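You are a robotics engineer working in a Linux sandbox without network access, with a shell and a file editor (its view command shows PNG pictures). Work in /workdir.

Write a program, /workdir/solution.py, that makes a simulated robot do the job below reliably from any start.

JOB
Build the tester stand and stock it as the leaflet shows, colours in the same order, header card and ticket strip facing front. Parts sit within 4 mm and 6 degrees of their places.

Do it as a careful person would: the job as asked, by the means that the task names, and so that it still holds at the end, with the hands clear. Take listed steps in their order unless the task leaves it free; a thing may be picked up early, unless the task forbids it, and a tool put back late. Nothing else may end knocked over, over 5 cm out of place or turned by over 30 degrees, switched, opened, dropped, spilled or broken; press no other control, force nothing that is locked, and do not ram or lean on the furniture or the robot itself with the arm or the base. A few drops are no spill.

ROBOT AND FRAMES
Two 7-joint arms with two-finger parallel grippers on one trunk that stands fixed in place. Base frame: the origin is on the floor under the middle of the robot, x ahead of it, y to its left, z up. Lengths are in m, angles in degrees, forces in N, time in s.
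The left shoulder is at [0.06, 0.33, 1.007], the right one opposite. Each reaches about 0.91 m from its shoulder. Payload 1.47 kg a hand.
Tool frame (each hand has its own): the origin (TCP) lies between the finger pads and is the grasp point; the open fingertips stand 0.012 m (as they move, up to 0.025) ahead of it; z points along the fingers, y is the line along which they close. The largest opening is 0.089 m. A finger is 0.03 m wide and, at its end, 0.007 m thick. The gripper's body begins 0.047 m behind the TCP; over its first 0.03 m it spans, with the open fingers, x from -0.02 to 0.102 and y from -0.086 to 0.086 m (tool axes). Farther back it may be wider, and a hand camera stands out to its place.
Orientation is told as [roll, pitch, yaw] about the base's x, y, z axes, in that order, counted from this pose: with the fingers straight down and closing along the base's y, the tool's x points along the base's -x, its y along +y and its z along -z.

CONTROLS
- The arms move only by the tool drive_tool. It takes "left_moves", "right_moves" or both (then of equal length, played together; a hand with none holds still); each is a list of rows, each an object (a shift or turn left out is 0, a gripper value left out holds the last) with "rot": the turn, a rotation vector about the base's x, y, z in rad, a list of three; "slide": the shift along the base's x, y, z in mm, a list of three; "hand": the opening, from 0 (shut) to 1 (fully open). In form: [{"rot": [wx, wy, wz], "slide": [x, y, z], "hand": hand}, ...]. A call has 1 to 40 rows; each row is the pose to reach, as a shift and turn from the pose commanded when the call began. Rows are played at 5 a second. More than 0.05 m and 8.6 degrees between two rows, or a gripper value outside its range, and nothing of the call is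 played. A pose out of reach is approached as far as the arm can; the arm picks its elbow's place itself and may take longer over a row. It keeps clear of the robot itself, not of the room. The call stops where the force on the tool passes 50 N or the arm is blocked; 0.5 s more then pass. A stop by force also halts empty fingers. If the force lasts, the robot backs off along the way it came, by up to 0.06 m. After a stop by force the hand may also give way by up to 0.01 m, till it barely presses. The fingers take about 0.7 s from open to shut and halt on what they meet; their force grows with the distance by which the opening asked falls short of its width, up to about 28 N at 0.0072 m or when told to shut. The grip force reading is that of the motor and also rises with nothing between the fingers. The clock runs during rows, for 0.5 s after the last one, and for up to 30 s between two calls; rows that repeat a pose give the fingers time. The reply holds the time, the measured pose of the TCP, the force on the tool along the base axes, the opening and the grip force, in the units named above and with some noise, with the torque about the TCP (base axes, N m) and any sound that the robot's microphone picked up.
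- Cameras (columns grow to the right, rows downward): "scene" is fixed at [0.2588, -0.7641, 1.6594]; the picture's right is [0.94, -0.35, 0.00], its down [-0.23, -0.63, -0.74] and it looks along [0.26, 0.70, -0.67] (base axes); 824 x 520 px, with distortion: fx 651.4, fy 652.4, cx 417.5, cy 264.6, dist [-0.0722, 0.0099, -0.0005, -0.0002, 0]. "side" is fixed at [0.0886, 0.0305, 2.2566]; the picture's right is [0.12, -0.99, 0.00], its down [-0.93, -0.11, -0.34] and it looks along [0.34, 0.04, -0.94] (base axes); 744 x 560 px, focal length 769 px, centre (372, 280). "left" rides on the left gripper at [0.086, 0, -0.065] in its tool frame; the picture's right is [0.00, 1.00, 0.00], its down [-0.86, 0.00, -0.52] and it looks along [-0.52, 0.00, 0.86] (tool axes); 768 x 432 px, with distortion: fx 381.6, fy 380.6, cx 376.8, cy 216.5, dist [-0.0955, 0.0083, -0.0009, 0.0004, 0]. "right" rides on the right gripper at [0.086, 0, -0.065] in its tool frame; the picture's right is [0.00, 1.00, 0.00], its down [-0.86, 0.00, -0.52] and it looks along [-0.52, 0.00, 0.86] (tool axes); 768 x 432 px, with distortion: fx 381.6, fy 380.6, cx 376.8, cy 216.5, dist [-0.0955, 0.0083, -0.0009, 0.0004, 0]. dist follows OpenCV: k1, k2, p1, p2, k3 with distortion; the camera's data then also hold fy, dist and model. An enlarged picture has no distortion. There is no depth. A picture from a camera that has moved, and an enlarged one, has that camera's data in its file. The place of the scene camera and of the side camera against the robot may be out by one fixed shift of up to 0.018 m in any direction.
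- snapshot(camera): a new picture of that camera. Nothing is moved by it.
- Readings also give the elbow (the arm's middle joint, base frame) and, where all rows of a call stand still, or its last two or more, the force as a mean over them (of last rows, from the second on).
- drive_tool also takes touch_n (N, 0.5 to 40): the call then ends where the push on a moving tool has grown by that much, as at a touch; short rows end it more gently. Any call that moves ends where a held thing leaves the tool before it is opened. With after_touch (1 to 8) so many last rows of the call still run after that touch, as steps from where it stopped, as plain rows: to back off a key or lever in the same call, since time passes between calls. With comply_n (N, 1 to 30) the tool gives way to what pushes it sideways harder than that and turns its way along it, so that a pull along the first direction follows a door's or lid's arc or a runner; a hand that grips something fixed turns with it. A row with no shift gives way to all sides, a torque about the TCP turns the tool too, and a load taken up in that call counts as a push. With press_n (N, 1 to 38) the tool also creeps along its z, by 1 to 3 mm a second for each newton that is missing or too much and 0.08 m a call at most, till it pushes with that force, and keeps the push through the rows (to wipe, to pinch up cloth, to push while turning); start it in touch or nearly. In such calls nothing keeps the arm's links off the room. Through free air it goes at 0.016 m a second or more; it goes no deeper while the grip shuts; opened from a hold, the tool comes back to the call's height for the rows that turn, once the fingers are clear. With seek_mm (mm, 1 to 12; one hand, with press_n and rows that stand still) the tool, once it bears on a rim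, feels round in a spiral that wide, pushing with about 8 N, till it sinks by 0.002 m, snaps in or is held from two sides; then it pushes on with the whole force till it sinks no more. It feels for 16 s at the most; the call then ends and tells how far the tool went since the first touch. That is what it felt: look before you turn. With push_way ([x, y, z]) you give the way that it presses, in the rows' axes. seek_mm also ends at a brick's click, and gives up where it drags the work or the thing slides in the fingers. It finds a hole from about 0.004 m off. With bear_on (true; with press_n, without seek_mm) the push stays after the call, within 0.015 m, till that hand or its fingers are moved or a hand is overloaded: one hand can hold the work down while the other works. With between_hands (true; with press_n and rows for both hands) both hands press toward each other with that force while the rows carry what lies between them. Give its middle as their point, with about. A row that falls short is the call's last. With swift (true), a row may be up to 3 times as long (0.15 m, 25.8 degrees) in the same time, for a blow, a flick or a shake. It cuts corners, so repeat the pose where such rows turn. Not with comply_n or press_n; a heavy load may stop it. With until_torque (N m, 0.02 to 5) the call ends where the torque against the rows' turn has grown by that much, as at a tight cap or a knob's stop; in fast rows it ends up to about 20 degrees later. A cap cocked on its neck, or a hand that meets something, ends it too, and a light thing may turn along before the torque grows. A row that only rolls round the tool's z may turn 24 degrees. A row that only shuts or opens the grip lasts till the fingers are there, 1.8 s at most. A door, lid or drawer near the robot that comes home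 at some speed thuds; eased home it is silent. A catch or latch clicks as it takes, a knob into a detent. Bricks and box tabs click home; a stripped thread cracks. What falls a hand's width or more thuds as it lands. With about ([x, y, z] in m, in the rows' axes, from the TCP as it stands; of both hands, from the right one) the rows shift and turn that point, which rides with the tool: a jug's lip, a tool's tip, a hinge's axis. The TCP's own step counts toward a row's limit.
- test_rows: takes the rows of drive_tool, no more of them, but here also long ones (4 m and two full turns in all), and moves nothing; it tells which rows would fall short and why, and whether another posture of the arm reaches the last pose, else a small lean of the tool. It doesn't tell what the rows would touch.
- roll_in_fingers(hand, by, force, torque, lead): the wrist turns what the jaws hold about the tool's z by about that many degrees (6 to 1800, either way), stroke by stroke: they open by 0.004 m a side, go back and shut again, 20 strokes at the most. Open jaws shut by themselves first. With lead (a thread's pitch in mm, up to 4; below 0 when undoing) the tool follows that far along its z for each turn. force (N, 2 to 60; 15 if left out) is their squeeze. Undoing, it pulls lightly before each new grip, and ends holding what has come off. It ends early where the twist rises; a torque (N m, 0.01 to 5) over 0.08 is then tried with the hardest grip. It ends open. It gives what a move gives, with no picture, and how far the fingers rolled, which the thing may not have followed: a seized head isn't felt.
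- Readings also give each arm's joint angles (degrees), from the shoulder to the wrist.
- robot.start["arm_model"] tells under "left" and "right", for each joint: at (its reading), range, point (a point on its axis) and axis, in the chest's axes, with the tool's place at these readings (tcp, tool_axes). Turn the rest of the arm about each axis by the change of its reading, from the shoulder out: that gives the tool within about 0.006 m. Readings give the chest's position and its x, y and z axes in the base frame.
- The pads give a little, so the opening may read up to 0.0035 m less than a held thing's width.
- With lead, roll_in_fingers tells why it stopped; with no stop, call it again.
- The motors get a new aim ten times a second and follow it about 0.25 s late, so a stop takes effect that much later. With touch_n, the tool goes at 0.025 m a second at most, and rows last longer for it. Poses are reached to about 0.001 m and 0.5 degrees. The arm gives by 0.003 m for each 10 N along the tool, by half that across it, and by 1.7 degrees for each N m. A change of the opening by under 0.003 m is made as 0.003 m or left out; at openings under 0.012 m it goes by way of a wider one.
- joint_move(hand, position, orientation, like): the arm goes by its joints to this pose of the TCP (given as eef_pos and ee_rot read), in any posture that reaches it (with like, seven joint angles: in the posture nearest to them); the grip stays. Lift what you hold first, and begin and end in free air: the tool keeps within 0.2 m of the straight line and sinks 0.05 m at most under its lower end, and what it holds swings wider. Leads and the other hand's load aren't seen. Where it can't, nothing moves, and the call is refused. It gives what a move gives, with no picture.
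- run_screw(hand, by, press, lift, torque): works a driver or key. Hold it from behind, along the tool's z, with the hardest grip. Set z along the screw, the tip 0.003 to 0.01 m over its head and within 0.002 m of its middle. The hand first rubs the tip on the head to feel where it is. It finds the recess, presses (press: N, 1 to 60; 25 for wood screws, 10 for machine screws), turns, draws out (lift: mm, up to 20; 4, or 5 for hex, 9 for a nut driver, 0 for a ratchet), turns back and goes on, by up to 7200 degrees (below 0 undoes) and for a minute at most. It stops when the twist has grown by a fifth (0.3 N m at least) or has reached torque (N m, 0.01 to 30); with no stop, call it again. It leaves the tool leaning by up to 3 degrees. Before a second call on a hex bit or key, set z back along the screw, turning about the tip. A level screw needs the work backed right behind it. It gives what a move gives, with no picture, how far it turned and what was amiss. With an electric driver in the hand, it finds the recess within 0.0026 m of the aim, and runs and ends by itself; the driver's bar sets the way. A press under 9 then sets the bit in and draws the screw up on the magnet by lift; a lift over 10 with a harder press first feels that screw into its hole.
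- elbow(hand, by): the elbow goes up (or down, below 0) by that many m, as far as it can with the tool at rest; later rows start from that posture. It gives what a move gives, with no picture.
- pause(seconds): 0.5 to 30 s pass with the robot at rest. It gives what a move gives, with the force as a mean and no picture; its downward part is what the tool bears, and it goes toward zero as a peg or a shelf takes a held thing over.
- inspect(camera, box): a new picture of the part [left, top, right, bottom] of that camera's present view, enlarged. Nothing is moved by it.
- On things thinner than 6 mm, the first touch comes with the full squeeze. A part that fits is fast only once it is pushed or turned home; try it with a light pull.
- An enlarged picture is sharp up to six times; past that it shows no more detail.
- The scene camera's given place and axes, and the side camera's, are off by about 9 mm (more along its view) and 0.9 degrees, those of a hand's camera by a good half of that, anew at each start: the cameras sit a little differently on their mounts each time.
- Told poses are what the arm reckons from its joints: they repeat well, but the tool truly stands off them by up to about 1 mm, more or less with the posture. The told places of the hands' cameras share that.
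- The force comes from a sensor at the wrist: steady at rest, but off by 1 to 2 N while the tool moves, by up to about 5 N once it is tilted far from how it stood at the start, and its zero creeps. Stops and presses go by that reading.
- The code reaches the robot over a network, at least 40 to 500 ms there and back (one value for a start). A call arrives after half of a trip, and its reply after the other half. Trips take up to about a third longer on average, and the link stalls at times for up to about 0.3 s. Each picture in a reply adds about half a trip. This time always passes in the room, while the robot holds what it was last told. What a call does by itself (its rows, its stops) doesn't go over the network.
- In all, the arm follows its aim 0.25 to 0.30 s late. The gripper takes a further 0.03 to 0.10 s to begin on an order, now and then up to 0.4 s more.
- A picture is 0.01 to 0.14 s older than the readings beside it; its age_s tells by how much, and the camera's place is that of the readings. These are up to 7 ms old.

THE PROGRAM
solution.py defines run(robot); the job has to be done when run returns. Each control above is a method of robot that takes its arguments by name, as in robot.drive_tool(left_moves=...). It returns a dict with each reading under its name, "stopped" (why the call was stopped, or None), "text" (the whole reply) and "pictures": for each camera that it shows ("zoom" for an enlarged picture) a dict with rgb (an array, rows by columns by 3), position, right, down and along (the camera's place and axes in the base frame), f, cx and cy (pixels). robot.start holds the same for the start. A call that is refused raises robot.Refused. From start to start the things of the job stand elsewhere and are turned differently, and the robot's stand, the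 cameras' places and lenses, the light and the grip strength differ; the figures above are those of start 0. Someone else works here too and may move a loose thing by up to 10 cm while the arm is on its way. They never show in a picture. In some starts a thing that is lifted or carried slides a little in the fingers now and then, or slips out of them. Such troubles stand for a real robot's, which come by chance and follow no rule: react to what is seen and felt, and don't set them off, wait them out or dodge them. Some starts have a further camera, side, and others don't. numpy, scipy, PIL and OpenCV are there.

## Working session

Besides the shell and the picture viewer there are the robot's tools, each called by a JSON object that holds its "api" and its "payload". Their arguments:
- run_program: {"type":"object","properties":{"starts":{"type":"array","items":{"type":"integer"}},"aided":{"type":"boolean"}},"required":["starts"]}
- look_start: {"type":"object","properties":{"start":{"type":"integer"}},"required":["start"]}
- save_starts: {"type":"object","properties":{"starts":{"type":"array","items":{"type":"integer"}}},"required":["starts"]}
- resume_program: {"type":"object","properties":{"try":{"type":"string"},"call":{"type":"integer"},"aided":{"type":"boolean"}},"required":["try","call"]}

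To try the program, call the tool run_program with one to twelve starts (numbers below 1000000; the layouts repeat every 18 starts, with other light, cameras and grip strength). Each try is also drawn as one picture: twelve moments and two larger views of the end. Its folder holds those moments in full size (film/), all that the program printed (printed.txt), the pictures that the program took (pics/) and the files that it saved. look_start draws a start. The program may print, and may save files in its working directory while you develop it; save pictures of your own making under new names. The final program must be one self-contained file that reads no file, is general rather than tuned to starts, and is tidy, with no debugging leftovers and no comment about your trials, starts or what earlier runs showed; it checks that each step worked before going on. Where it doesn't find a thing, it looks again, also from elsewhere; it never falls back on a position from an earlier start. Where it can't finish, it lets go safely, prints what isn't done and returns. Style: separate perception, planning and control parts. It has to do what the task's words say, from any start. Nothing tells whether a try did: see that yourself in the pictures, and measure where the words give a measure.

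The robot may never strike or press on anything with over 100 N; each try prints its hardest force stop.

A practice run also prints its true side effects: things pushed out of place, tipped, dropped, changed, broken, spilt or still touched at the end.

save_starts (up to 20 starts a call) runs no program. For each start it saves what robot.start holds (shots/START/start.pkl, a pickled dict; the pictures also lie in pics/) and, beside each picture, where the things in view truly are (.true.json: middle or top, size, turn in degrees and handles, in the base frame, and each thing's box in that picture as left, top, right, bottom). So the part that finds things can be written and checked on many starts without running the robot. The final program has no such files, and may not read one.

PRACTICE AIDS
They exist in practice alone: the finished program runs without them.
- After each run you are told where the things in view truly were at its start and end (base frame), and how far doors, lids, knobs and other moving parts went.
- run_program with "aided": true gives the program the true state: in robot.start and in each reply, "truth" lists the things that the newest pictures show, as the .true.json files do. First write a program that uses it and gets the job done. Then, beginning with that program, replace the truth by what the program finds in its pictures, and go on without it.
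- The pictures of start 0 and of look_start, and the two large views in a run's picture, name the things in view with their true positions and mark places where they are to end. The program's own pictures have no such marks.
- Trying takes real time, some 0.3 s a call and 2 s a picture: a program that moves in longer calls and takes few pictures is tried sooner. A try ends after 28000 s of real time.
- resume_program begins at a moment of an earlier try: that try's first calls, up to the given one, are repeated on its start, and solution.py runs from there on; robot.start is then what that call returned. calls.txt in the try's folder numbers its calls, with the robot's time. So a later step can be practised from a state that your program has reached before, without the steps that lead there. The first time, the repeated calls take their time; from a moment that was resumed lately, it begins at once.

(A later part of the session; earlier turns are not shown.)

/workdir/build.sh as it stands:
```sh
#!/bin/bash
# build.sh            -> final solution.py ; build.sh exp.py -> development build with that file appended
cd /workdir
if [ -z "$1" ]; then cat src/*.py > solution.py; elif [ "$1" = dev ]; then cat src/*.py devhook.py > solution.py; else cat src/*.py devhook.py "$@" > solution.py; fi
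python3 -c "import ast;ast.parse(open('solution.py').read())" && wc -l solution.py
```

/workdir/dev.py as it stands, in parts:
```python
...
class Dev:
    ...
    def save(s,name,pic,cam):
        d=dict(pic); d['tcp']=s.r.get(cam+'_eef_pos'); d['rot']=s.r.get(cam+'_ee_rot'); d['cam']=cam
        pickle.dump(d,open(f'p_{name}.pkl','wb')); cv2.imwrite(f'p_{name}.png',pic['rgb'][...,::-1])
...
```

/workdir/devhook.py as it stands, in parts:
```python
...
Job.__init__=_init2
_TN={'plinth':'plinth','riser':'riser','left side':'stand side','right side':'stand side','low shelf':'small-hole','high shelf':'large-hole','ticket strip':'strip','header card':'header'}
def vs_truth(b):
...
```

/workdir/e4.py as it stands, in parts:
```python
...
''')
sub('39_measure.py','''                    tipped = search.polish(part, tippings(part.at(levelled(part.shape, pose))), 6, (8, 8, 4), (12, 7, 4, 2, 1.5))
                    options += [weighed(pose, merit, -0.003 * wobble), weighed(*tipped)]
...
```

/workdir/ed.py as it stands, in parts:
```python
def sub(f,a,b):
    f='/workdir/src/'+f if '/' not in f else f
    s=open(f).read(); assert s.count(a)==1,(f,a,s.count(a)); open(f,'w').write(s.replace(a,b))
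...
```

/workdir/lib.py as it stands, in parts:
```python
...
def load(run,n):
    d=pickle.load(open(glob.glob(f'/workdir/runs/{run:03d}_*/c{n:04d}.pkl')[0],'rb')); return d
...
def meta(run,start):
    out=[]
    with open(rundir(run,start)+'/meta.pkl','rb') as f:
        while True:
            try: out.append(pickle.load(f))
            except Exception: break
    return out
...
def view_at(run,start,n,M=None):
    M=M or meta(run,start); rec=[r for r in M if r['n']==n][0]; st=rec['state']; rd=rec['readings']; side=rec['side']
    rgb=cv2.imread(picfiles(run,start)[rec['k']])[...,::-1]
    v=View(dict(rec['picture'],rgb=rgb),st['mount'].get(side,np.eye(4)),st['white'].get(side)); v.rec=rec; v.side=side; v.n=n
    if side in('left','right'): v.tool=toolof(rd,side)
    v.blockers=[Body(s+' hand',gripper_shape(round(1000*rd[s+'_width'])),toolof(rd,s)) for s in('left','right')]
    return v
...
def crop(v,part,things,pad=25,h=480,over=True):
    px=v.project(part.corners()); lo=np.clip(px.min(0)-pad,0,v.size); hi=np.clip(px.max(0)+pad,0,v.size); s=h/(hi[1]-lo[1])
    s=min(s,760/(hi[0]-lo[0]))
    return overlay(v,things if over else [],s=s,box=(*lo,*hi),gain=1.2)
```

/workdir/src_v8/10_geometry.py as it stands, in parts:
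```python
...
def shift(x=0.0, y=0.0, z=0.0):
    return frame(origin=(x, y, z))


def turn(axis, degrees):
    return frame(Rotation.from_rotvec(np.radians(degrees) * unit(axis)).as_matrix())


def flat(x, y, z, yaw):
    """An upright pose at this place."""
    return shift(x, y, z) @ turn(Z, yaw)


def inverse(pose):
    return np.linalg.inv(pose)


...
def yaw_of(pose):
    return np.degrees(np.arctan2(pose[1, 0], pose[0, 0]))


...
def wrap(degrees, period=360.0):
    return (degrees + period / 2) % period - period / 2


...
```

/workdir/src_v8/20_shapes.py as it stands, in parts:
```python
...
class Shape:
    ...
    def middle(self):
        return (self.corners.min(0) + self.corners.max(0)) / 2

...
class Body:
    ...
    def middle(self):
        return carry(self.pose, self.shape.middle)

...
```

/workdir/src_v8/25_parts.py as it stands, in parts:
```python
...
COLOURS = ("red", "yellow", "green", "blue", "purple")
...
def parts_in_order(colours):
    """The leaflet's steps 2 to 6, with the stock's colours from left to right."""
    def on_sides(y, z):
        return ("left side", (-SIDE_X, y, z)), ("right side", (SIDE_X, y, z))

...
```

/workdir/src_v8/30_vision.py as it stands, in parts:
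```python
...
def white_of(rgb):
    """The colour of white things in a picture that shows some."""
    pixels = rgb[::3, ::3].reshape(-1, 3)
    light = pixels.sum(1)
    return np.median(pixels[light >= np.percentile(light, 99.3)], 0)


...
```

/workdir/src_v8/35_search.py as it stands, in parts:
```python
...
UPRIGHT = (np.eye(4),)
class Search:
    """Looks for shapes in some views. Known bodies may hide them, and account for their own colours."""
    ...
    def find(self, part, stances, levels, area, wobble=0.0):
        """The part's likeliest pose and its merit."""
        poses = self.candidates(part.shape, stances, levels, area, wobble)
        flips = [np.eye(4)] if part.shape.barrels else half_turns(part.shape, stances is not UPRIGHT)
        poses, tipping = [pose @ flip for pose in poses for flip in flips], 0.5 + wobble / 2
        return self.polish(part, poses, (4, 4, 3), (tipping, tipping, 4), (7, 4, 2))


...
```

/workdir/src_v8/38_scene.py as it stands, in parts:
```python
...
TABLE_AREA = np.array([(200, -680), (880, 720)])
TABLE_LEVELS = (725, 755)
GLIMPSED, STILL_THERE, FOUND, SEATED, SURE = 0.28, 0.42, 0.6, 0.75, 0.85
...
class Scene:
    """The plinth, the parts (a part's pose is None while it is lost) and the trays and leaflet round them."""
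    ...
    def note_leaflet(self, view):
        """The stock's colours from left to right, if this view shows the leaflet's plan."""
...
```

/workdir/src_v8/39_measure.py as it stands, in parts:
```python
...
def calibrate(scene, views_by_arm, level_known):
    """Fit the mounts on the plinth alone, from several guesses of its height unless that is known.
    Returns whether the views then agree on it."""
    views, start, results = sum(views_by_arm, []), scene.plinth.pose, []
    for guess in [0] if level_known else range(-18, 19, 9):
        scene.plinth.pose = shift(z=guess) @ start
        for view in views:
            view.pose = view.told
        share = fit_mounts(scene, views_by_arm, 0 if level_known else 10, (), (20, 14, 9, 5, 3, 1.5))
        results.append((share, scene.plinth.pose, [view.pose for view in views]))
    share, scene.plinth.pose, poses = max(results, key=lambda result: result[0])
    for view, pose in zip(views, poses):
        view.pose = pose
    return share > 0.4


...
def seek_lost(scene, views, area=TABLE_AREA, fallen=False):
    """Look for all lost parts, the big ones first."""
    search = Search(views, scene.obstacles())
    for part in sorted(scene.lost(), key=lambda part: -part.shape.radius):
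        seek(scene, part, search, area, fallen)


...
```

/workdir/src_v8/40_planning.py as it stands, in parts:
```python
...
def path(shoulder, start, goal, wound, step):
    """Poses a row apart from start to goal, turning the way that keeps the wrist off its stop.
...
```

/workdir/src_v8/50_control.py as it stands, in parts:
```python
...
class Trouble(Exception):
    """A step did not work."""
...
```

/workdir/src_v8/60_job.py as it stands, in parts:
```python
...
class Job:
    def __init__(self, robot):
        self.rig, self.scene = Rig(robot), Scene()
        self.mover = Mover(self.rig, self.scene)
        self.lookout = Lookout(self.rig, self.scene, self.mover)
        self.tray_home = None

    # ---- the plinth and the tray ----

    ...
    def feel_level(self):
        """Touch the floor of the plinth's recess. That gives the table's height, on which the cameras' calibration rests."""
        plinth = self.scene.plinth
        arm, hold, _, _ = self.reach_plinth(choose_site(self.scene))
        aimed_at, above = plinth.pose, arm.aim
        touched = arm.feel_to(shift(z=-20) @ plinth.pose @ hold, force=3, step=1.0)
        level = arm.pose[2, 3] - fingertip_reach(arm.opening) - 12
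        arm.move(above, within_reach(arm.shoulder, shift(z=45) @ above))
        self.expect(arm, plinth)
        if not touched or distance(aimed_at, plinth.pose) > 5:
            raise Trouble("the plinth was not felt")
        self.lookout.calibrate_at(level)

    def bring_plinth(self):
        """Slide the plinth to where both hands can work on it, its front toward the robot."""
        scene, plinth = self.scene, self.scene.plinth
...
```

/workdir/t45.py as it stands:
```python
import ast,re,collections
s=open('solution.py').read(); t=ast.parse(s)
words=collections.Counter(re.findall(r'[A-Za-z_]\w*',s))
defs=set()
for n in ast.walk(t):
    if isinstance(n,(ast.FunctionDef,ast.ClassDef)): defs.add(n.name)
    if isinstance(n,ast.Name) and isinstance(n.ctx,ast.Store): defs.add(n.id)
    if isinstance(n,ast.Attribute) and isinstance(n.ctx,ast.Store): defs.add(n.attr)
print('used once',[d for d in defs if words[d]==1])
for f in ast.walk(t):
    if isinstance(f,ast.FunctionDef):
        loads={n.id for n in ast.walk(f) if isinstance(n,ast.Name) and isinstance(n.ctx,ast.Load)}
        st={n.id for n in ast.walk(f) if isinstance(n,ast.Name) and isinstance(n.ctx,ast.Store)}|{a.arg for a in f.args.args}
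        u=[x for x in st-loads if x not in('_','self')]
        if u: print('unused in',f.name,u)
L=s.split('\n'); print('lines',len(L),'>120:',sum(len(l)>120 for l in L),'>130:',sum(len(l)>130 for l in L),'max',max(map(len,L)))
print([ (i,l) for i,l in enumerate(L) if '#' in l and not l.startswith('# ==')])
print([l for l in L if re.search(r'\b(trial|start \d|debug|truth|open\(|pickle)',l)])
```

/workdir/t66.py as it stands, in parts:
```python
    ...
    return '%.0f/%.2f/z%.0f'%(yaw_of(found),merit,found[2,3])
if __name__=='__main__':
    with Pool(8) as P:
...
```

```bash
cd /workdir; cat ed.py; python3 - <<'E'
from ed import *
sub('src/35_search.py','''    """Fit the mounts on the plinth alone, from several guesses of its height unless that is known.
    Returns whether the views then agree on it."""
    views, start, results = sum(views_by_arm, []), scene.plinth.pose, []
    for guess in [0] if level_known else range(-18, 19, 9):
        scene.plinth.pose = shift(z=guess) @ start
''','''    """Fit the mounts on the plinth alone, either way round and from several guesses of its height
    unless that is known. Returns whether the views then agree on it."""
    views, start, results = sum(views_by_arm, []), scene.plinth.pose, []
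    for guess, angle in itertools.product([0] if level_known else range(-18, 19, 9), (0, 180)):
        scene.plinth.pose = shift(z=guess) @ start @ turn(Z, angle)
''')
sub('src/60_job.py','''        self.tray_home = None

''','''        self.tray_home, self.levels_felt = None, []

''')
sub('src/60_job.py','''            raise Trouble("the plinth was not felt")
''','''            raise Trouble("the plinth was not felt")
        if all(abs(level - other) > 3 for other in [self.scene.table, *self.levels_felt]):
            self.levels_felt.append(level)
            raise Trouble("the plinth was not felt at the height where it is seen")
''')
E
sed -n 1,36p src/38_scene.py; sed -n '/def shift_stand/,$p' src/38_scene.py; sed -n '/^def meta/,$p' lib.py
```

```text
def sub(f,a,b):
    f='/workdir/src/'+f if '/' not in f else f
    s=open(f).read(); assert s.count(a)==1,(f,a,s.count(a)); open(f,'w').write(s.replace(a,b))
def cut(f,a,b,new):
    """replace from the start of a up to the start of b (None: the end)"""
    f='/workdir/src/'+f if '/' not in f else f
    s=open(f).read(); assert s.count(a)==1,(f,a,s.count(a)); i=s.index(a); j=len(s) if b is None else s.index(b,i+1)
    open(f,'w').write(s[:i]+new+s[j:])
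# ======================================================================================
# Perception: what is known of the table
# ======================================================================================

TABLE_AREA = np.array([(200, -680), (880, 720)])
TABLE_LEVELS = (725, 755)
GLIMPSED, STILL_THERE, FOUND, SEATED, SURE = 0.28, 0.42, 0.6, 0.75, 0.85
PLAIN, PRINTED = 0.01, 0.03
IN_PARTS_TRAY = {"low shelf": (0, 0), "high shelf": (0, 72), "header card": (0, 163)}


class Scene:
    """The plinth, the parts (a part's pose is None while it is lost) and the trays and leaflet round them."""

    def __init__(self):
        self.plinth = Body("plinth", plinth_shape(), None)
        self.parts, self.built, self.fixtures = [], [], {}

    @property
    def table(self):
        return self.plinth.pose[2, 3]

    def named(self, name):
        return next(part for part in self.parts if part.name == name)

    def stand(self):
        return [self.plinth] + self.built

    def framework(self):
        """The plinth with the riser, sides and shelves, as far as they are built."""
        return self.stand()[:6]

    def tipped_sides(self):
        return [side for side in self.framework()[2:4] if tilt_of(side.pose) > 3]

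    def things(self, *without):
    def shift_stand(self, pose):
        """Put the plinth at this pose, with all that is built on it."""
        motion = pose @ inverse(self.plinth.pose)
        for body in self.stand():
            body.pose = motion @ body.pose

    def note_trays(self):
        """Place the trays by the parts that they hold."""
        guesses = []
        for name, offset in IN_PARTS_TRAY.items():
            pose = facing_robot(self.named(name).pose) @ shift(*np.negative(offset))
            guesses.append((pose[0, 3], pose[1, 3], yaw_of(pose)))
        x, y, yaw = np.median(guesses, 0)
        self.fixtures["parts tray"] = Body("parts tray", parts_tray_shape(), flat(x, y, self.table, yaw))
        strip = facing_robot(self.named("ticket strip").pose)
        self.fixtures["stock tray"] = Body("stock tray", stock_tray_shape(), flat(*strip[:2, 3], self.table, yaw_of(strip)))

    def note_leaflet(self, view):
        """The stock's colours from left to right, if this view shows the leaflet's plan."""
        for colours, pixels in rows_of_dots(view, self.things()):
            dots = view.on_level(pixels, self.table + LEAFLET_DOT_HEIGHT)
            along = (dots[-1] - dots[0]) / 4
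            if abs(np.linalg.norm(along) - LEAFLET_DOT_PITCH) < 1.5:
                pose = flat(*dots.mean(0), np.degrees(np.arctan2(along[1], along[0])))
                self.fixtures["leaflet"] = Body("leaflet", leaflet_shape(), pose)
                return colours
        return None


def all_but(without, bodies):
    """Those of the bodies whose places are known, less some."""
    names = {body.name for body in without if body is not None}
    return [body for body in bodies if body.pose is not None and body.name not in names]


def facing_robot(pose):
    """The pose, or the same turned half round: whichever has its front (-y) toward the robot."""
    return pose if pose[0, 1] > 0 else pose @ turn(Z, 180)


def misfit(part, place):
    """How far the part's corners are from where they would be at this place."""
    return carry(part.pose, part.shape.corners) - carry(place, part.shape.corners)


def stands_up(part):
    return tilt_of(part.pose) < 25


def meta(run,start):
    out=[]
    with open(rundir(run,start)+'/meta.pkl','rb') as f:
        while True:
            try: out.append(pickle.load(f))
            except Exception: break
    return out
def picfiles(run,start): return [f for f in sorted(glob.glob(rundir(run,start)+'/pics/*.png'),key=lambda f:int(os.path.basename(f).split('_')[0])) if not os.path.basename(f).startswith('000_')]
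def scene_at(rec):
    st=rec['state']; sc=Scene(); sc.parts=parts_in_order(COLOURS)
    for b in [sc.plinth]+sc.parts: b.pose=st['poses'].get(b.name)
    sc.built=[sc.named(n) for n in st['built']]
    for n,p in st['fixtures'].items(): sc.fixtures[n]=Body(n,{'parts tray':parts_tray_shape,'stock tray':stock_tray_shape,'leaflet':leaflet_shape}[n](),p)
    return sc
def view_at(run,start,n,M=None):
    M=M or meta(run,start); rec=[r for r in M if r['n']==n][0]; st=rec['state']; rd=rec['readings']; side=rec['side']
    rgb=cv2.imread(picfiles(run,start)[rec['k']])[...,::-1]
    v=View(dict(rec['picture'],rgb=rgb),st['mount'].get(side,np.eye(4)),st['white'].get(side)); v.rec=rec; v.side=side; v.n=n
    if side in('left','right'): v.tool=toolof(rd,side)
    v.blockers=[Body(s+' hand',gripper_shape(round(1000*rd[s+'_width'])),toolof(rd,s)) for s in('left','right')]
    return v
def show(run,start,ns,out='view/a.png',cols=2,over=True,s=1):
    M=meta(run,start); ims=[]
    for n in ns:
        v=view_at(run,start,n,M); later=[r for r in M if r['n']>n and 'k' not in r]; sc=scene_at(later[0] if later else v.rec)
        im=overlay(v,sc.things(),s=s) if over else bgr(v)
        if im.shape[0]>500*s: im=cv2.resize(im,None,fx=500*s/im.shape[0],fy=500*s/im.shape[0],interpolation=cv2.INTER_AREA)
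        ims.append(im)
    montage(ims,out,cols,1.0,ns)
def regauge(run,start,n,name,reaches=(3,1.5,1),M=None):
    """n: number of the second picture of a gauge"""
    M=M or meta(run,start); V=[view_at(run,start,k,M) for k in (n-1,n)]; sc=scene_at(V[0].rec); part=sc.named(name)
    held=V[0].rec['state']['held'][V[0].side]
    sh=refit_stand(sc,V,reaches,part,V[0].tool@shift(z=PAD_MIDDLE) if held else None)
    return sc,part,V,sh
def crop(v,part,things,pad=25,h=480,over=True):
    px=v.project(part.corners()); lo=np.clip(px.min(0)-pad,0,v.size); hi=np.clip(px.max(0)+pad,0,v.size); s=h/(hi[1]-lo[1])
    s=min(s,760/(hi[0]-lo[0]))
    return overlay(v,things if over else [],s=s,box=(*lo,*hi),gain=1.2)Traceback (most recent call last):
  File "<stdin>", line 2, in <module>
  File "/workdir/ed.py", line 3, in sub
    s=open(f).read(); assert s.count(a)==1,(f,a,s.count(a)); open(f,'w').write(s.replace(a,b))
                             ^^^^^^^^^^^^^
AssertionError: ('src/35_search.py', '    """Fit the mounts on the plinth alone, from several guesses of its height unless that is known.\n    Returns whether the views then agree on it."""\n    views, start, results = sum(views_by_arm, []), scene.plinth.pose, []\n    for guess in [0] if level_known else range(-18, 19, 9):\n        scene.plinth.pose = shift(z=guess) @ start\n', 0)
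```

```bash
cd /workdir; python3 - <<'E'
from ed import *
sub('39_measure.py','''    """Fit the mounts on the plinth alone, from several guesses of its height unless that is known.
    Returns whether the views then agree on it."""
    views, start, results = sum(views_by_arm, []), scene.plinth.pose, []
    for guess in [0] if level_known else range(-18, 19, 9):
        scene.plinth.pose = shift(z=guess) @ start
''','''    """Fit the mounts on the plinth alone, either way round and from several guesses of its height
    unless that is known. Returns whether the views then agree on it."""
    views, start, results = sum(views_by_arm, []), scene.plinth.pose, []
    for guess, angle in itertools.product([0] if level_known else range(-18, 19, 9), (0, 180)):
        scene.plinth.pose = shift(z=guess) @ start @ turn(Z, angle)
''')
sub('60_job.py','''        self.tray_home = None

''','''        self.tray_home, self.levels_felt = None, []

''')
sub('60_job.py','''            raise Trouble("the plinth was not felt")
''','''            raise Trouble("the plinth was not felt")
        if all(abs(level - other) > 3 for other in [self.scene.table, *self.levels_felt]):
            self.levels_felt.append(level)
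            raise Trouble("the plinth was not felt at the height where it is seen")
''')
E
cat > t67.py <<'E'
"""offline replay of the survey with other random seeds, against the first poses that the logged run confirmed / truth"""
from lib import *
import lib,json,time,sys
from multiprocessing import Pool
TN={'plinth':'plinth','riser':'riser','left side':'stand side','right side':'stand side','low shelf':'small-hole','high shelf':'large-hole','ticket strip':'strip','header card':'header'}
def one(a):
    run,start,seed=a
    try:
        M=meta(run,start); recs=[r for r in M if 'k' in r][:11]
        truth={}
        for r in recs:
            for t in r['truth']: truth.setdefault((t['name'],round(t['centre'][0],2),round(t['centre'][1],2)),t)
        V={'left':[],'right':[]}
        for r in recs[:10]:
            v=view_at(run,start,r['n'],M); v.pose=v.told; V[r['side']].append(v)
        if len(V['left'])!=5: return run,start,'odd survey'
        for s in V:
            w=white_of(np.concatenate([v.rgb for v in V[s][:2]]))
            for v in V[s]: v.white=w
        init=lib.Search.__init__
        def init2(self,*a,**k): init(self,*a,**k); self.random=np.random.default_rng(seed)
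        lib.Search.__init__=init2
        try:
            t0=time.process_time(); sc=Scene()
            found,merit=Search(V['left'][:2]).find(sc.plinth,UPRIGHT,TABLE_LEVELS,TABLE_AREA)
            if merit<=FOUND: return run,start,'plinth not found %.2f'%merit
            sc.plinth.pose=flat(*found[:3,3],yaw_of(found)); y0=yaw_of(found)
            ok=calibrate(sc,list(V.values()),False); t1=time.process_time()
            v=view_at(run,start,recs[10]['n'],M); v.pose=v.told@inverse(V['right'][0].told)@V['right'][0].pose; v.white=V['right'][0].white
            col=sc.note_leaflet(v)
            sc.parts=parts_in_order(col or COLOURS); seek_lost(sc,V['left']+V['right'])
        finally: lib.Search.__init__=init
        out=[]
        if not ok: out.append('CALIB')
        if not col: out.append('no leaflet')
        elif tuple(col)!=COLOURS: out.append(str(col))
        if abs(wrap(y0-yaw_of(sc.plinth.pose)))>90: out.append('(flip mended)')
        if abs(sc.table-740)>3: out.append('table %.1f'%sc.table)
        for b in [sc.plinth]+sc.parts:
            if b.pose is None: out.append(b.name+' LOST'); continue
            key=TN.get(b.name) or b.name.replace(' bottle',' tester').replace(' balm',' lip')
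            c=[t for t in truth.values() if key in t['name']]
            if not c: continue
            t=min(c,key=lambda t:np.linalg.norm(1000*np.array(t['centre'])-b.middle())); d=b.middle()-1000*np.array(t['centre'])
            period=360 if b.name=='plinth' or 'side' in b.name else 180
            dy=0 if b.shape.barrels else wrap(yaw_of(b.pose)-t['yaw']+90*('side' in b.name),period)
            if np.linalg.norm(d[:2])>4 or abs(d[2]-(sc.table-740))>3 or abs(dy)>3: out.append('%s %s %.0f'%(b.name,d.round(),dy))
        return run,start,'; '.join(out),round(t1-t0),round(time.process_time()-t1)
    except Exception as e:
        import traceback; return run,start,'EXC '+traceback.format_exc()[-300:]
if __name__=='__main__':
    seed=int(sys.argv[1]); jobs=[]; seen=set()
    for d in sorted(glob.glob('runs/0[234]*_start*/meta.pkl'),reverse=True):
        r,s=d.split('/')[1].split('_start')
        if s not in seen and int(r)>=20: seen.add(s); jobs.append((int(r),int(s),seed))
    jobs=jobs[:int(sys.argv[2])]
    with Pool(2) as P:
        for o in P.imap(one,jobs): print(*o,flush=True)
E
OMP_NUM_THREADS=1 timeout 550 python3 t67.py 10 6
```

```text
42 495106 red balm [0. 3. 4.] 0 5 17
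40 7  5 17
40 6  4 17
40 5 (flip mended) 5 16
40 4  5 17
40 3 blue bottle [ 1. -0.  4.] 0 5 17
```

```bash
cd /workdir; (OMP_NUM_THREADS=1 nice -n 15 python3 t67.py 10 200 > o67a.txt 2>&1 &) ; ./build.sh; python3 t45.py | head -3 | cut -c1-200; ls runs/041_start689283/film; ls runs/041_start689283/pics | tail -12; cat > ends.py <<'E'
"""montage of the end views of a run: the stand as the film shows it, and the last look-over picture"""
import sys,glob,os,json,numpy as np
from PIL import Image,ImageDraw
run=sys.argv[1]; ds=sorted(glob.glob(f'/workdir/runs/{run}_start*'),key=os.path.getmtime)
if len(sys.argv)>2: ds=[d for d in ds if d.split('start')[1] in sys.argv[2:]]
w,h=400,300
W=Image.new('RGB',(w*3,h*((len(ds)+2)//3)))
for i,d in enumerate(ds):
    fs=sorted(glob.glob(d+'/pics/*.json'),key=lambda f:int(os.path.basename(f).split('_')[0]))
    fs=[f for f in fs if '.true' not in f][-8:]
    def front(f):
        j=json.load(open(f)); return j['along'][0]-abs(j['along'][1])*.5 if 'zoom' not in f else -9
    f=max(fs,key=front); im=Image.open(f[:-4]+'png').convert('RGB'); cx,cy=im.size[0]//2,im.size[1]//2
    im=im.crop((cx-180,cy-175,cx+180,cy+95)).resize((w,h),Image.LANCZOS); a=np.array(im)/255.; im=Image.fromarray((255*np.clip(a/np.percentile(a,99),0,1)**.8).astype('uint8'))
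    ImageDraw.Draw(im).text((4,4),d.split('start')[1],fill=(255,0,0)); W.paste(im,((i%3)*w,(i//3)*h))
W.save('/workdir/view/ends.png')
E
python3 ends.py 041
```

```text
2577 solution.py
used once []
lines 2578 >120: 13 >130: 0 max 125
[(17, '# Geometry (all lengths in mm, poses as 4 x 4 matrices)'), (106, '# Shapes: what the parts and the gripper look like'), (109, '# A cue is a mix of log R, G, B that is higher on a part than besi
00_0s.png
01_26s.png
02_59s.png
03_127s.png
04_163s.png
05_205s.png
06_257s.png
07_322s.png
08_400s.png
09_553s.png
10_683s.png
11_818s.png
516_left.json
516_left.png
517_zoom.json
517_zoom.png
521_left.json
521_left.png
523_left.json
523_left.png
525_left.json
525_left.png
527_left.json
527_left.png
```

View /workdir/view/ends.png

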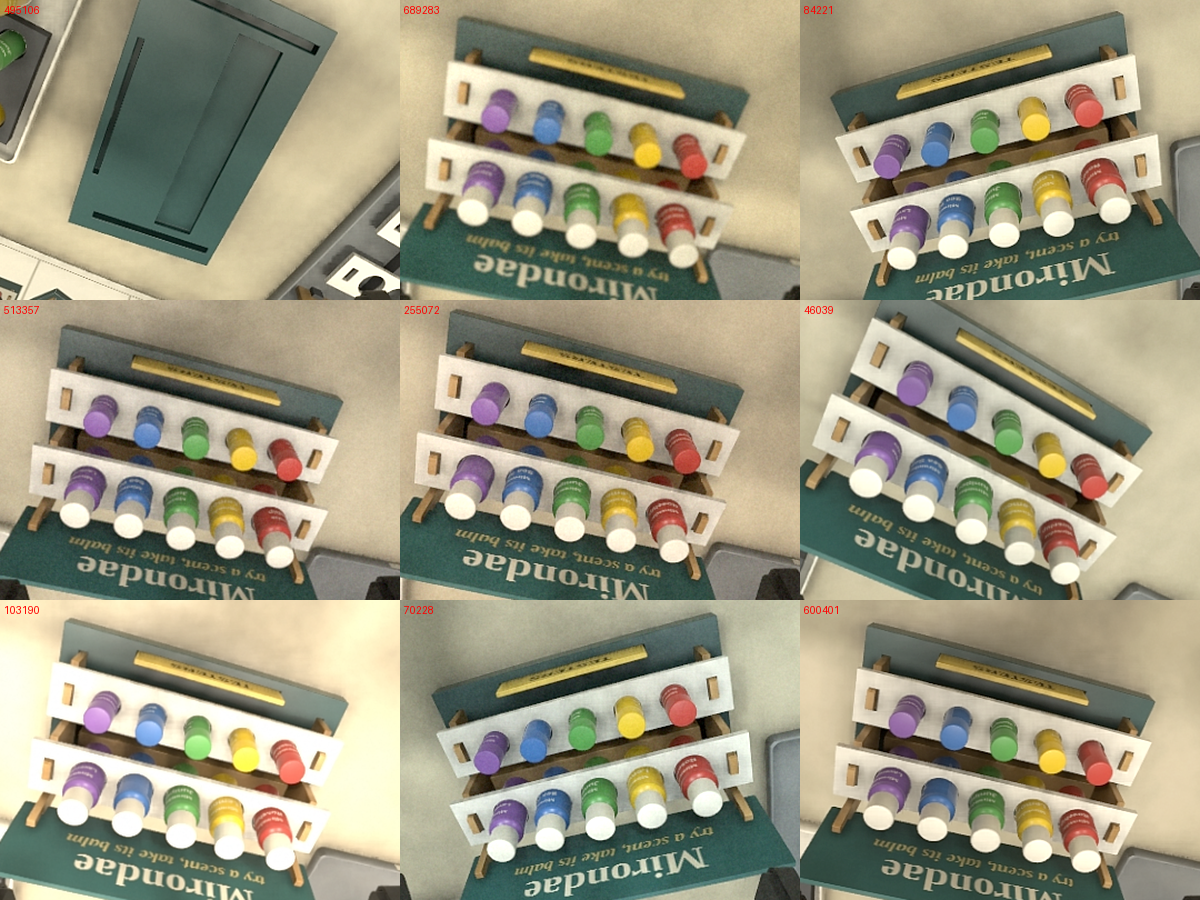

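```bash
cd /workdir; python3 - <<'E'
import numpy as np,glob
used={int(d.split('start')[1]) for d in glob.glob('runs/*_start*')}
rng=np.random.default_rng(2026)
for b in range(8):
    out=[]
    for l in range(9):
        lay=(l*2+b)%18
        while True:
            n=int(rng.integers(100,55000))*18+lay
            if n not in used: break
        used.add(n); out.append(n)
    print(out)
E
cp solution.py final_v3.py
```

```text
[843588, 178616, 27904, 634164, 362960, 463564, 80688, 367934, 637666]
[352513, 823053, 782987, 697921, 896265, 714503, 177061, 850137, 646883]
[99092, 296572, 165516, 957356, 721180, 910794, 280976, 630178, 598842]
[745635, 118427, 510865, 638739, 817949, 650155, 444903, 456515, 336601]
[157180, 276414, 146204, 225460, 845526, 521420, 92320, 427626, 269390]
[657149, 822301, 14481, 462125, 444217, 980817, 362681, 165061, 194889]
[473712, 589652, 324514, 431976, 657266, 298258, 955134, 208730, 925996]
[866095, 947493, 789851, 524281, 601359, 206063, 342829, 459471, 937445]
```

{"api": "run_program", "payload": {"starts": [843588,178616,27904,634164,362960,463564,80688,367934,637666]}}

```text
start 843588: the program ran to its end; ended at 887 s after 510 calls; force stops 0; side effects: none; picture: runs/043_start843588/film.png
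truly, at the start (base frame, m): stand plinth middle [0.645, 0.16, 0.749], turned 31.0 degrees; stand side middle [0.744, 0.507, 0.8], turned -91.0 degrees; stand side middle [0.742, 0.375, 0.8], turned -91.0 degrees; riser block middle [0.551, 0.443, 0.76], turned -91.0 degrees; small-hole shelf middle [0.617, 0.442, 0.763], turned -91.0 degrees; large-hole shelf middle [0.689, 0.442, 0.763], turned -91.0 degrees; header card middle [0.781, 0.441, 0.784], turned -91.0 degrees; ticket strip middle [0.576, -0.125, 0.76], turned -90.0 degrees; red tester bottle middle [0.579, -0.289, 0.783], turned -32.0 degrees; red lip balm middle [0.634, -0.077, 0.78], turned -90.0 degrees; yellow tester bottle middle [0.696, -0.029, 0.789], turned -90.0 degrees; yellow lip balm middle [0.604, -0.242, 0.778], turned 13.0 degrees; green tester bottle middle [0.696, -0.221, 0.789], turned -90.0 degrees; green lip balm middle [0.634, -0.029, 0.78], turned -90.0 degrees; blue tester bottle middle [0.696, -0.077, 0.789], turned -90.0 degrees; blue lip balm middle [0.682, -0.283, 0.774], turned 51.0 degrees
truly, at the end (base frame, m): stand plinth middle [0.4, 0.088, 0.749], turned -89.0 degrees; stand side middle [0.405, 0.19, 0.802], turned 1.0 degrees; stand side middle [0.408, -0.014, 0.802], turned 1.0 degrees; riser block middle [0.422, 0.088, 0.768], turned -89.0 degrees; small-hole shelf middle [0.375, 0.089, 0.787], turned -89.0 degrees; large-hole shelf middle [0.423, 0.088, 0.821], turned -89.0 degrees; header card middle [0.455, 0.089, 0.866], turned -89.0 degrees; ticket strip middle [0.34, 0.087, 0.764], turned -89.0 degrees; red tester bottle middle [0.421, 0.16, 0.828], turned 17.0 degrees; red lip balm middle [0.374, 0.16, 0.792], turned -55.0 degrees; yellow tester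 bottle middle [0.422, 0.124, 0.828], turned -70.0 degrees; yellow lip balm middle [0.376, 0.124, 0.792], turned 57.0 degrees; green tester bottle middle [0.422, 0.088, 0.828], turned -47.0 degrees; green lip balm middle [0.375, 0.088, 0.792], turned -33.0 degrees; blue tester bottle middle [0.422, 0.052, 0.828], turned -70.0 degrees; blue lip balm middle [0.375, 0.052, 0.792], turned 100.0 degrees
Trouble: the high shelf slipped out of the fingers.
The stand is built and stocked.

start 178616: the program ran to its end; ended at 940 s after 506 calls; force stops 0; side effects: none; picture: runs/043_start178616/film.png
truly, at the start (base frame, m): stand plinth middle [0.623, -0.019, 0.749], turned 9.0 degrees; stand side middle [0.773, 0.312, 0.8], turned -89.0 degrees; stand side middle [0.775, 0.18, 0.8], turned -89.0 degrees; riser block middle [0.582, 0.242, 0.76], turned -89.0 degrees; small-hole shelf middle [0.648, 0.244, 0.763], turned -89.0 degrees; large-hole shelf middle [0.72, 0.245, 0.763], turned -89.0 degrees; header card middle [0.811, 0.247, 0.784], turned -89.0 degrees; ticket strip middle [0.626, -0.325, 0.76], turned -90.0 degrees; red tester bottle middle [0.746, -0.373, 0.789], turned -90.0 degrees; red lip balm middle [0.684, -0.277, 0.78], turned -90.0 degrees; yellow tester bottle middle [0.746, -0.229, 0.789], turned -90.0 degrees; yellow lip balm middle [0.65, -0.484, 0.774], turned -78.0 degrees; green tester bottle middle [0.703, -0.477, 0.783], turned -111.0 degrees; green lip balm middle [0.609, -0.424, 0.778], turned -3.0 degrees; blue tester bottle middle [0.746, -0.277, 0.789], turned -90.0 degrees; blue lip balm middle [0.651, -0.392, 0.778], turned -5.0 degrees
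truly, at the end (base frame, m): stand plinth middle [0.431, -0.042, 0.749], turned -90.0 degrees; stand side middle [0.438, 0.06, 0.802], turned 0.0 degrees; stand side middle [0.438, -0.144, 0.802], turned 0.0 degrees; riser block middle [0.453, -0.042, 0.768], turned -90.0 degrees; small-hole shelf middle [0.407, -0.041, 0.787], turned -90.0 degrees; large-hole shelf middle [0.454, -0.042, 0.821], turned -90.0 degrees; header card middle [0.487, -0.042, 0.866], turned -90.0 degrees; ticket strip middle [0.372, -0.041, 0.764], turned -90.0 degrees; red tester bottle middle [0.453, 0.031, 0.828], turned -51.0 degrees; red lip balm middle [0.406, 0.03, 0.792], turned -53.0 degrees; yellow tester bottle middle [0.454, -0.007, 0.828], turned -55.0 degrees; yellow lip balm middle [0.406, -0.006, 0.792], turned -17.0 degrees; green tester bottle middle [0.454, -0.042, 0.828], turned -56.0 degrees; green lip balm middle [0.406, -0.041, 0.792], turned 41.0 degrees; blue tester bottle middle [0.454, -0.078, 0.828], turned -60.0 degrees; blue lip balm middle [0.406, -0.077, 0.792], turned 49.0 degrees
The stand is built and stocked.

start 27904: the program ran to its end; ended at 1039 s after 516 calls; force stops 0; side effects: none; picture: runs/043_start27904/film.png
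truly, at the start (base frame, m): stand plinth middle [0.616, 0.059, 0.749], turned -2.0 degrees; stand side middle [0.732, 0.418, 0.8], turned -90.0 degrees; stand side middle [0.732, 0.286, 0.8], turned -90.0 degrees; riser block middle [0.415, 0.393, 0.756], turned 114.0 degrees; small-hole shelf middle [0.606, 0.352, 0.763], turned -90.0 degrees; large-hole shelf middle [0.678, 0.352, 0.763], turned -90.0 degrees; header card middle [0.769, 0.352, 0.784], turned -90.0 degrees; ticket strip middle [0.576, -0.225, 0.76], turned -90.0 degrees; red tester bottle middle [0.696, -0.273, 0.789], turned -90.0 degrees; red lip balm middle [0.582, -0.13, 0.778], turned -69.0 degrees; yellow tester bottle middle [0.696, -0.129, 0.789], turned -90.0 degrees; yellow lip balm middle [0.561, -0.341, 0.778], turned -46.0 degrees; green tester bottle middle [0.696, -0.321, 0.789], turned -90.0 degrees; green lip balm middle [0.634, -0.129, 0.78], turned -90.0 degrees; blue tester bottle middle [0.696, -0.177, 0.789], turned -90.0 degrees; blue lip balm middle [0.712, -0.385, 0.774], turned 52.0 degrees
truly, at the end (base frame, m): stand plinth middle [0.4, 0.049, 0.749], turned -90.0 degrees; stand side middle [0.406, -0.053, 0.802], turned 0.0 degrees; stand side middle [0.407, 0.15, 0.802], turned -1.0 degrees; riser block middle [0.423, 0.048, 0.768], turned 90.0 degrees; small-hole shelf middle [0.375, 0.049, 0.787], turned -90.0 degrees; large-hole shelf middle [0.423, 0.049, 0.821], turned -90.0 degrees; header card middle [0.456, 0.048, 0.866], turned -91.0 degrees; ticket strip middle [0.34, 0.05, 0.764], turned -90.0 degrees; red tester bottle middle [0.423, 0.122, 0.828], turned -37.0 degrees; red lip balm middle [0.375, 0.12, 0.792], turned -34.0 degrees; yellow tester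 bottle middle [0.423, 0.085, 0.828], turned -65.0 degrees; yellow lip balm middle [0.375, 0.085, 0.792], turned 4.0 degrees; green tester bottle middle [0.423, 0.049, 0.828], turned -60.0 degrees; green lip balm middle [0.374, 0.049, 0.792], turned -63.0 degrees; blue tester bottle middle [0.422, 0.013, 0.828], turned -66.0 degrees; blue lip balm middle [0.375, 0.013, 0.792], turned 101.0 degrees
The stand is built and stocked.

start 634164: the program ran to its end; ended at 871 s after 512 calls; force stops 0; side effects: none; picture: runs/043_start634164/film.png
truly, at the start (base frame, m): stand plinth middle [0.571, 0.157, 0.749], turned -147.0 degrees; stand side middle [0.732, 0.518, 0.8], turned -90.0 degrees; stand side middle [0.732, 0.386, 0.8], turned -90.0 degrees; riser block middle [0.54, 0.452, 0.76], turned -90.0 degrees; small-hole shelf middle [0.606, 0.452, 0.763], turned -90.0 degrees; large-hole shelf middle [0.678, 0.452, 0.763], turned -90.0 degrees; header card middle [0.769, 0.452, 0.784], turned -90.0 degrees; ticket strip middle [0.576, -0.125, 0.76], turned -90.0 degrees; red tester bottle middle [0.696, -0.173, 0.789], turned -90.0 degrees; red lip balm middle [0.561, -0.237, 0.778], turned 7.0 degrees; yellow tester bottle middle [0.696, -0.029, 0.789], turned -90.0 degrees; yellow lip balm middle [0.634, -0.221, 0.78], turned -90.0 degrees; green tester bottle middle [0.696, -0.125, 0.789], turned -141.0 degrees; green lip balm middle [0.634, -0.029, 0.78], turned -90.0 degrees; blue tester bottle middle [0.696, -0.077, 0.789], turned -90.0 degrees; blue lip balm middle [0.66, -0.284, 0.774], turned 162.0 degrees
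truly, at the end (base frame, m): stand plinth middle [0.398, 0.091, 0.749], turned -91.0 degrees; stand side middle [0.407, 0.193, 0.802], turned -1.0 degrees; stand side middle [0.403, -0.011, 0.802], turned -1.0 degrees; riser block middle [0.42, 0.091, 0.768], turned -91.0 degrees; small-hole shelf middle [0.374, 0.093, 0.787], turned -91.0 degrees; large-hole shelf middle [0.421, 0.091, 0.821], turned -91.0 degrees; header card middle [0.454, 0.091, 0.866], turned -91.0 degrees; ticket strip middle [0.339, 0.092, 0.764], turned -91.0 degrees; red tester bottle middle [0.423, 0.163, 0.828], turned -48.0 degrees; red lip balm middle [0.375, 0.165, 0.792], turned 55.0 degrees; yellow tester bottle middle [0.422, 0.126, 0.828], turned -61.0 degrees; yellow lip balm middle [0.374, 0.128, 0.792], turned -57.0 degrees; green tester bottle middle [0.421, 0.091, 0.828], turned -115.0 degrees; green lip balm middle [0.373, 0.093, 0.792], turned -61.0 degrees; blue tester bottle middle [0.42, 0.055, 0.828], turned -64.0 degrees; blue lip balm middle [0.373, 0.057, 0.792], turned -147.0 degrees
Trouble: the plinth is not where it was.
The stand is built and stocked.

start 362960: the program ran to its end; ended at 847 s after 499 calls; force stops 0; side effects: none; picture: runs/043_start362960/film.png
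truly, at the start (base frame, m): stand plinth middle [0.557, 0.072, 0.749], turned 147.0 degrees; stand side middle [0.732, 0.418, 0.8], turned -90.0 degrees; stand side middle [0.732, 0.286, 0.8], turned -90.0 degrees; riser block middle [0.54, 0.352, 0.76], turned -90.0 degrees; small-hole shelf middle [0.606, 0.352, 0.763], turned -90.0 degrees; large-hole shelf middle [0.678, 0.352, 0.763], turned -90.0 degrees; header card middle [0.769, 0.352, 0.784], turned -90.0 degrees; ticket strip middle [0.575, -0.21, 0.76], turned -92.0 degrees; red tester bottle middle [0.692, -0.263, 0.789], turned -92.0 degrees; red lip balm middle [0.625, -0.383, 0.774], turned 52.0 degrees; yellow tester bottle middle [0.699, -0.119, 0.789], turned -92.0 degrees; yellow lip balm middle [0.563, -0.377, 0.774], turned -1.0 degrees; green tester bottle middle [0.69, -0.311, 0.789], turned -92.0 degrees; green lip balm middle [0.586, -0.125, 0.778], turned 157.0 degrees; blue tester bottle middle [0.697, -0.167, 0.789], turned -92.0 degrees; blue lip balm middle [0.63, -0.261, 0.78], turned -77.0 degrees
truly, at the end (base frame, m): stand plinth middle [0.4, 0.052, 0.749], turned -91.0 degrees; stand side middle [0.405, -0.051, 0.802], turned -1.0 degrees; stand side middle [0.408, 0.154, 0.802], turned -1.0 degrees; riser block middle [0.423, 0.051, 0.768], turned -91.0 degrees; small-hole shelf middle [0.375, 0.052, 0.787], turned -91.0 degrees; large-hole shelf middle [0.423, 0.052, 0.821], turned -91.0 degrees; header card middle [0.456, 0.05, 0.866], turned -91.0 degrees; ticket strip middle [0.341, 0.052, 0.764], turned -91.0 degrees; red tester bottle middle [0.423, 0.123, 0.828], turned -51.0 degrees; red lip balm middle [0.377, 0.124, 0.792], turned 119.0 degrees; yellow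 tester bottle middle [0.423, 0.088, 0.828], turned -59.0 degrees; yellow lip balm middle [0.377, 0.088, 0.792], turned 57.0 degrees; green tester bottle middle [0.423, 0.052, 0.828], turned -46.0 degrees; green lip balm middle [0.375, 0.052, 0.792], turned -170.0 degrees; blue tester bottle middle [0.422, 0.015, 0.828], turned -69.0 degrees; blue lip balm middle [0.374, 0.016, 0.792], turned -39.0 degrees
The stand is built and stocked.

start 463564: the program ran to its end; ended at 877 s after 499 calls; force stops 0; side effects: none; picture: runs/043_start463564/film.png
truly, at the start (base frame, m): stand plinth middle [0.609, -0.047, 0.749], turned -34.0 degrees; stand side middle [0.79, 0.311, 0.8], turned -91.0 degrees; stand side middle [0.787, 0.179, 0.8], turned -91.0 degrees; riser block middle [0.596, 0.249, 0.76], turned -91.0 degrees; small-hole shelf middle [0.662, 0.248, 0.763], turned -91.0 degrees; large-hole shelf middle [0.734, 0.246, 0.763], turned -91.0 degrees; header card middle [0.826, 0.244, 0.784], turned -91.0 degrees; ticket strip middle [0.626, -0.325, 0.76], turned -90.0 degrees; red tester bottle middle [0.746, -0.373, 0.789], turned -90.0 degrees; red lip balm middle [0.684, -0.277, 0.78], turned -90.0 degrees; yellow tester bottle middle [0.746, -0.229, 0.789], turned -90.0 degrees; yellow lip balm middle [0.691, -0.47, 0.774], turned 124.0 degrees; green tester bottle middle [0.746, -0.421, 0.789], turned -90.0 degrees; green lip balm middle [0.684, -0.229, 0.78], turned -90.0 degrees; blue tester bottle middle [0.746, -0.277, 0.789], turned -90.0 degrees; blue lip balm middle [0.64, -0.222, 0.778], turned 66.0 degrees
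truly, at the end (base frame, m): stand plinth middle [0.431, -0.041, 0.749], turned -89.0 degrees; stand side middle [0.439, -0.143, 0.802], turned 1.0 degrees; stand side middle [0.436, 0.061, 0.802], turned 1.0 degrees; riser block middle [0.454, -0.041, 0.768], turned -89.0 degrees; small-hole shelf middle [0.406, -0.041, 0.787], turned -89.0 degrees; large-hole shelf middle [0.453, -0.041, 0.821], turned -89.0 degrees; header card middle [0.487, -0.041, 0.866], turned -89.0 degrees; ticket strip middle [0.371, -0.041, 0.764], turned -89.0 degrees; red tester bottle middle [0.452, 0.031, 0.828], turned -44.0 degrees; red lip balm middle [0.404, 0.031, 0.792], turned -56.0 degrees; yellow tester bottle middle [0.452, -0.005, 0.828], turned -57.0 degrees; yellow lip balm middle [0.405, -0.005, 0.792], turned 178.0 degrees; green tester bottle middle [0.452, -0.041, 0.828], turned -50.0 degrees; green lip balm middle [0.405, -0.041, 0.792], turned -55.0 degrees; blue tester bottle middle [0.453, -0.076, 0.828], turned -58.0 degrees; blue lip balm middle [0.406, -0.077, 0.792], turned 92.0 degrees
The stand is built and stocked.

start 80688: the program ran to its end; ended at 1069 s after 542 calls; force stops 0; side effects: none; picture: runs/043_start80688/film.png
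truly, at the start (base frame, m): stand plinth middle [0.612, 0.062, 0.749], turned -38.0 degrees; stand side middle [0.732, 0.418, 0.8], turned -90.0 degrees; stand side middle [0.732, 0.286, 0.8], turned -90.0 degrees; riser block middle [0.54, 0.352, 0.76], turned -90.0 degrees; small-hole shelf middle [0.606, 0.352, 0.763], turned -90.0 degrees; large-hole shelf middle [0.678, 0.352, 0.763], turned -90.0 degrees; header card middle [0.769, 0.352, 0.784], turned -90.0 degrees; ticket strip middle [0.576, -0.225, 0.76], turned -90.0 degrees; red tester bottle middle [0.696, -0.273, 0.789], turned -90.0 degrees; red lip balm middle [0.634, -0.177, 0.78], turned -90.0 degrees; yellow tester bottle middle [0.696, -0.129, 0.789], turned -90.0 degrees; yellow lip balm middle [0.705, -0.373, 0.774], turned -92.0 degrees; green tester bottle middle [0.696, -0.321, 0.789], turned -90.0 degrees; green lip balm middle [0.558, -0.336, 0.778], turned -164.0 degrees; blue tester bottle middle [0.696, -0.177, 0.789], turned -90.0 degrees; blue lip balm middle [0.634, -0.225, 0.78], turned -90.0 degrees
truly, at the end (base frame, m): stand plinth middle [0.4, 0.05, 0.749], turned -89.0 degrees; stand side middle [0.408, -0.052, 0.802], turned 1.0 degrees; stand side middle [0.405, 0.152, 0.802], turned 1.0 degrees; riser block middle [0.423, 0.05, 0.768], turned -89.0 degrees; small-hole shelf middle [0.375, 0.049, 0.787], turned -89.0 degrees; large-hole shelf middle [0.422, 0.049, 0.821], turned -89.0 degrees; header card middle [0.456, 0.05, 0.866], turned -89.0 degrees; ticket strip middle [0.34, 0.049, 0.764], turned -89.0 degrees; red tester bottle middle [0.421, 0.12, 0.828], turned -45.0 degrees; red lip balm middle [0.374, 0.121, 0.792], turned -48.0 degrees; yellow tester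 bottle middle [0.422, 0.084, 0.828], turned -57.0 degrees; yellow lip balm middle [0.375, 0.085, 0.792], turned -34.0 degrees; green tester bottle middle [0.422, 0.05, 0.828], turned -53.0 degrees; green lip balm middle [0.375, 0.049, 0.792], turned -123.0 degrees; blue tester bottle middle [0.422, 0.014, 0.828], turned -65.0 degrees; blue lip balm middle [0.375, 0.013, 0.792], turned -50.0 degrees
The stand is built and stocked.

start 367934: the program ran to its end; ended at 898 s after 491 calls; force stops 0; side effects: none; picture: runs/043_start367934/film.png
truly, at the start (base frame, m): stand plinth middle [0.574, 0.066, 0.749], turned 165.0 degrees; stand side middle [0.732, 0.418, 0.8], turned -90.0 degrees; stand side middle [0.732, 0.286, 0.8], turned -90.0 degrees; riser block middle [0.54, 0.352, 0.76], turned -90.0 degrees; small-hole shelf middle [0.606, 0.352, 0.763], turned -90.0 degrees; large-hole shelf middle [0.678, 0.352, 0.763], turned -90.0 degrees; header card middle [0.769, 0.352, 0.784], turned -90.0 degrees; ticket strip middle [0.576, -0.225, 0.76], turned -90.0 degrees; red tester bottle middle [0.696, -0.273, 0.789], turned -90.0 degrees; red lip balm middle [0.634, -0.177, 0.78], turned -90.0 degrees; yellow tester bottle middle [0.696, -0.129, 0.789], turned -90.0 degrees; yellow lip balm middle [0.563, -0.389, 0.774], turned -43.0 degrees; green tester bottle middle [0.696, -0.321, 0.789], turned -90.0 degrees; green lip balm middle [0.59, -0.121, 0.778], turned -24.0 degrees; blue tester bottle middle [0.635, -0.392, 0.783], turned 52.0 degrees; blue lip balm middle [0.599, -0.31, 0.778], turned -83.0 degrees
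truly, at the end (base frame, m): stand plinth middle [0.4, 0.053, 0.749], turned -90.0 degrees; stand side middle [0.406, -0.049, 0.802], turned 0.0 degrees; stand side middle [0.406, 0.155, 0.802], turned 0.0 degrees; riser block middle [0.422, 0.053, 0.768], turned -90.0 degrees; small-hole shelf middle [0.375, 0.053, 0.787], turned -90.0 degrees; large-hole shelf middle [0.422, 0.053, 0.821], turned -90.0 degrees; header card middle [0.455, 0.053, 0.866], turned -90.0 degrees; ticket strip middle [0.34, 0.054, 0.764], turned -90.0 degrees; red tester bottle middle [0.422, 0.125, 0.828], turned -38.0 degrees; red lip balm middle [0.374, 0.125, 0.792], turned -56.0 degrees; yellow tester bottle middle [0.422, 0.088, 0.828], turned -58.0 degrees; yellow lip balm middle [0.374, 0.089, 0.792], turned 18.0 degrees; green tester bottle middle [0.422, 0.054, 0.828], turned -57.0 degrees; green lip balm middle [0.374, 0.052, 0.792], turned 4.0 degrees; blue tester bottle middle [0.422, 0.017, 0.828], turned 100.0 degrees; blue lip balm middle [0.373, 0.016, 0.792], turned -35.0 degrees
The stand is built and stocked.

start 637666: the program ran to its end; ended at 851 s after 491 calls; force stops 0; side effects: none; picture: runs/043_start637666/film.png
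truly, at the start (base frame, m): stand plinth middle [0.635, 0.071, 0.749], turned 8.0 degrees; stand side middle [0.736, 0.449, 0.8], turned -91.0 degrees; stand side middle [0.733, 0.317, 0.8], turned -91.0 degrees; riser block middle [0.413, 0.465, 0.756], turned 83.0 degrees; small-hole shelf middle [0.609, 0.386, 0.763], turned -91.0 degrees; large-hole shelf middle [0.681, 0.385, 0.763], turned -91.0 degrees; header card middle [0.772, 0.383, 0.784], turned -91.0 degrees; ticket strip middle [0.576, -0.175, 0.76], turned -90.0 degrees; red tester bottle middle [0.722, -0.333, 0.783], turned -71.0 degrees; red lip balm middle [0.584, -0.333, 0.774], turned 140.0 degrees; yellow tester bottle middle [0.696, -0.079, 0.789], turned -90.0 degrees; yellow lip balm middle [0.599, -0.089, 0.778], turned 163.0 degrees; green tester bottle middle [0.696, -0.271, 0.789], turned -90.0 degrees; green lip balm middle [0.634, -0.079, 0.78], turned -90.0 degrees; blue tester bottle middle [0.646, -0.339, 0.783], turned -66.0 degrees; blue lip balm middle [0.561, -0.065, 0.778], turned 16.0 degrees
truly, at the end (base frame, m): stand plinth middle [0.4, 0.088, 0.749], turned -90.0 degrees; stand side middle [0.407, -0.014, 0.802], turned 0.0 degrees; stand side middle [0.407, 0.191, 0.802], turned 0.0 degrees; riser block middle [0.423, 0.088, 0.768], turned 90.0 degrees; small-hole shelf middle [0.376, 0.088, 0.787], turned -90.0 degrees; large-hole shelf middle [0.423, 0.089, 0.821], turned -90.0 degrees; header card middle [0.456, 0.088, 0.866], turned -90.0 degrees; ticket strip middle [0.341, 0.088, 0.764], turned -90.0 degrees; red tester bottle middle [0.422, 0.161, 0.828], turned -13.0 degrees; red lip balm middle [0.375, 0.16, 0.792], turned -155.0 degrees; yellow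 tester bottle middle [0.422, 0.125, 0.828], turned -61.0 degrees; yellow lip balm middle [0.375, 0.124, 0.792], turned -163.0 degrees; green tester bottle middle [0.424, 0.09, 0.828], turned -54.0 degrees; green lip balm middle [0.375, 0.089, 0.792], turned 56.0 degrees; blue tester bottle middle [0.423, 0.053, 0.828], turned -19.0 degrees; blue lip balm middle [0.375, 0.053, 0.792], turned 35.0 degrees
The stand is built and stocked.
```

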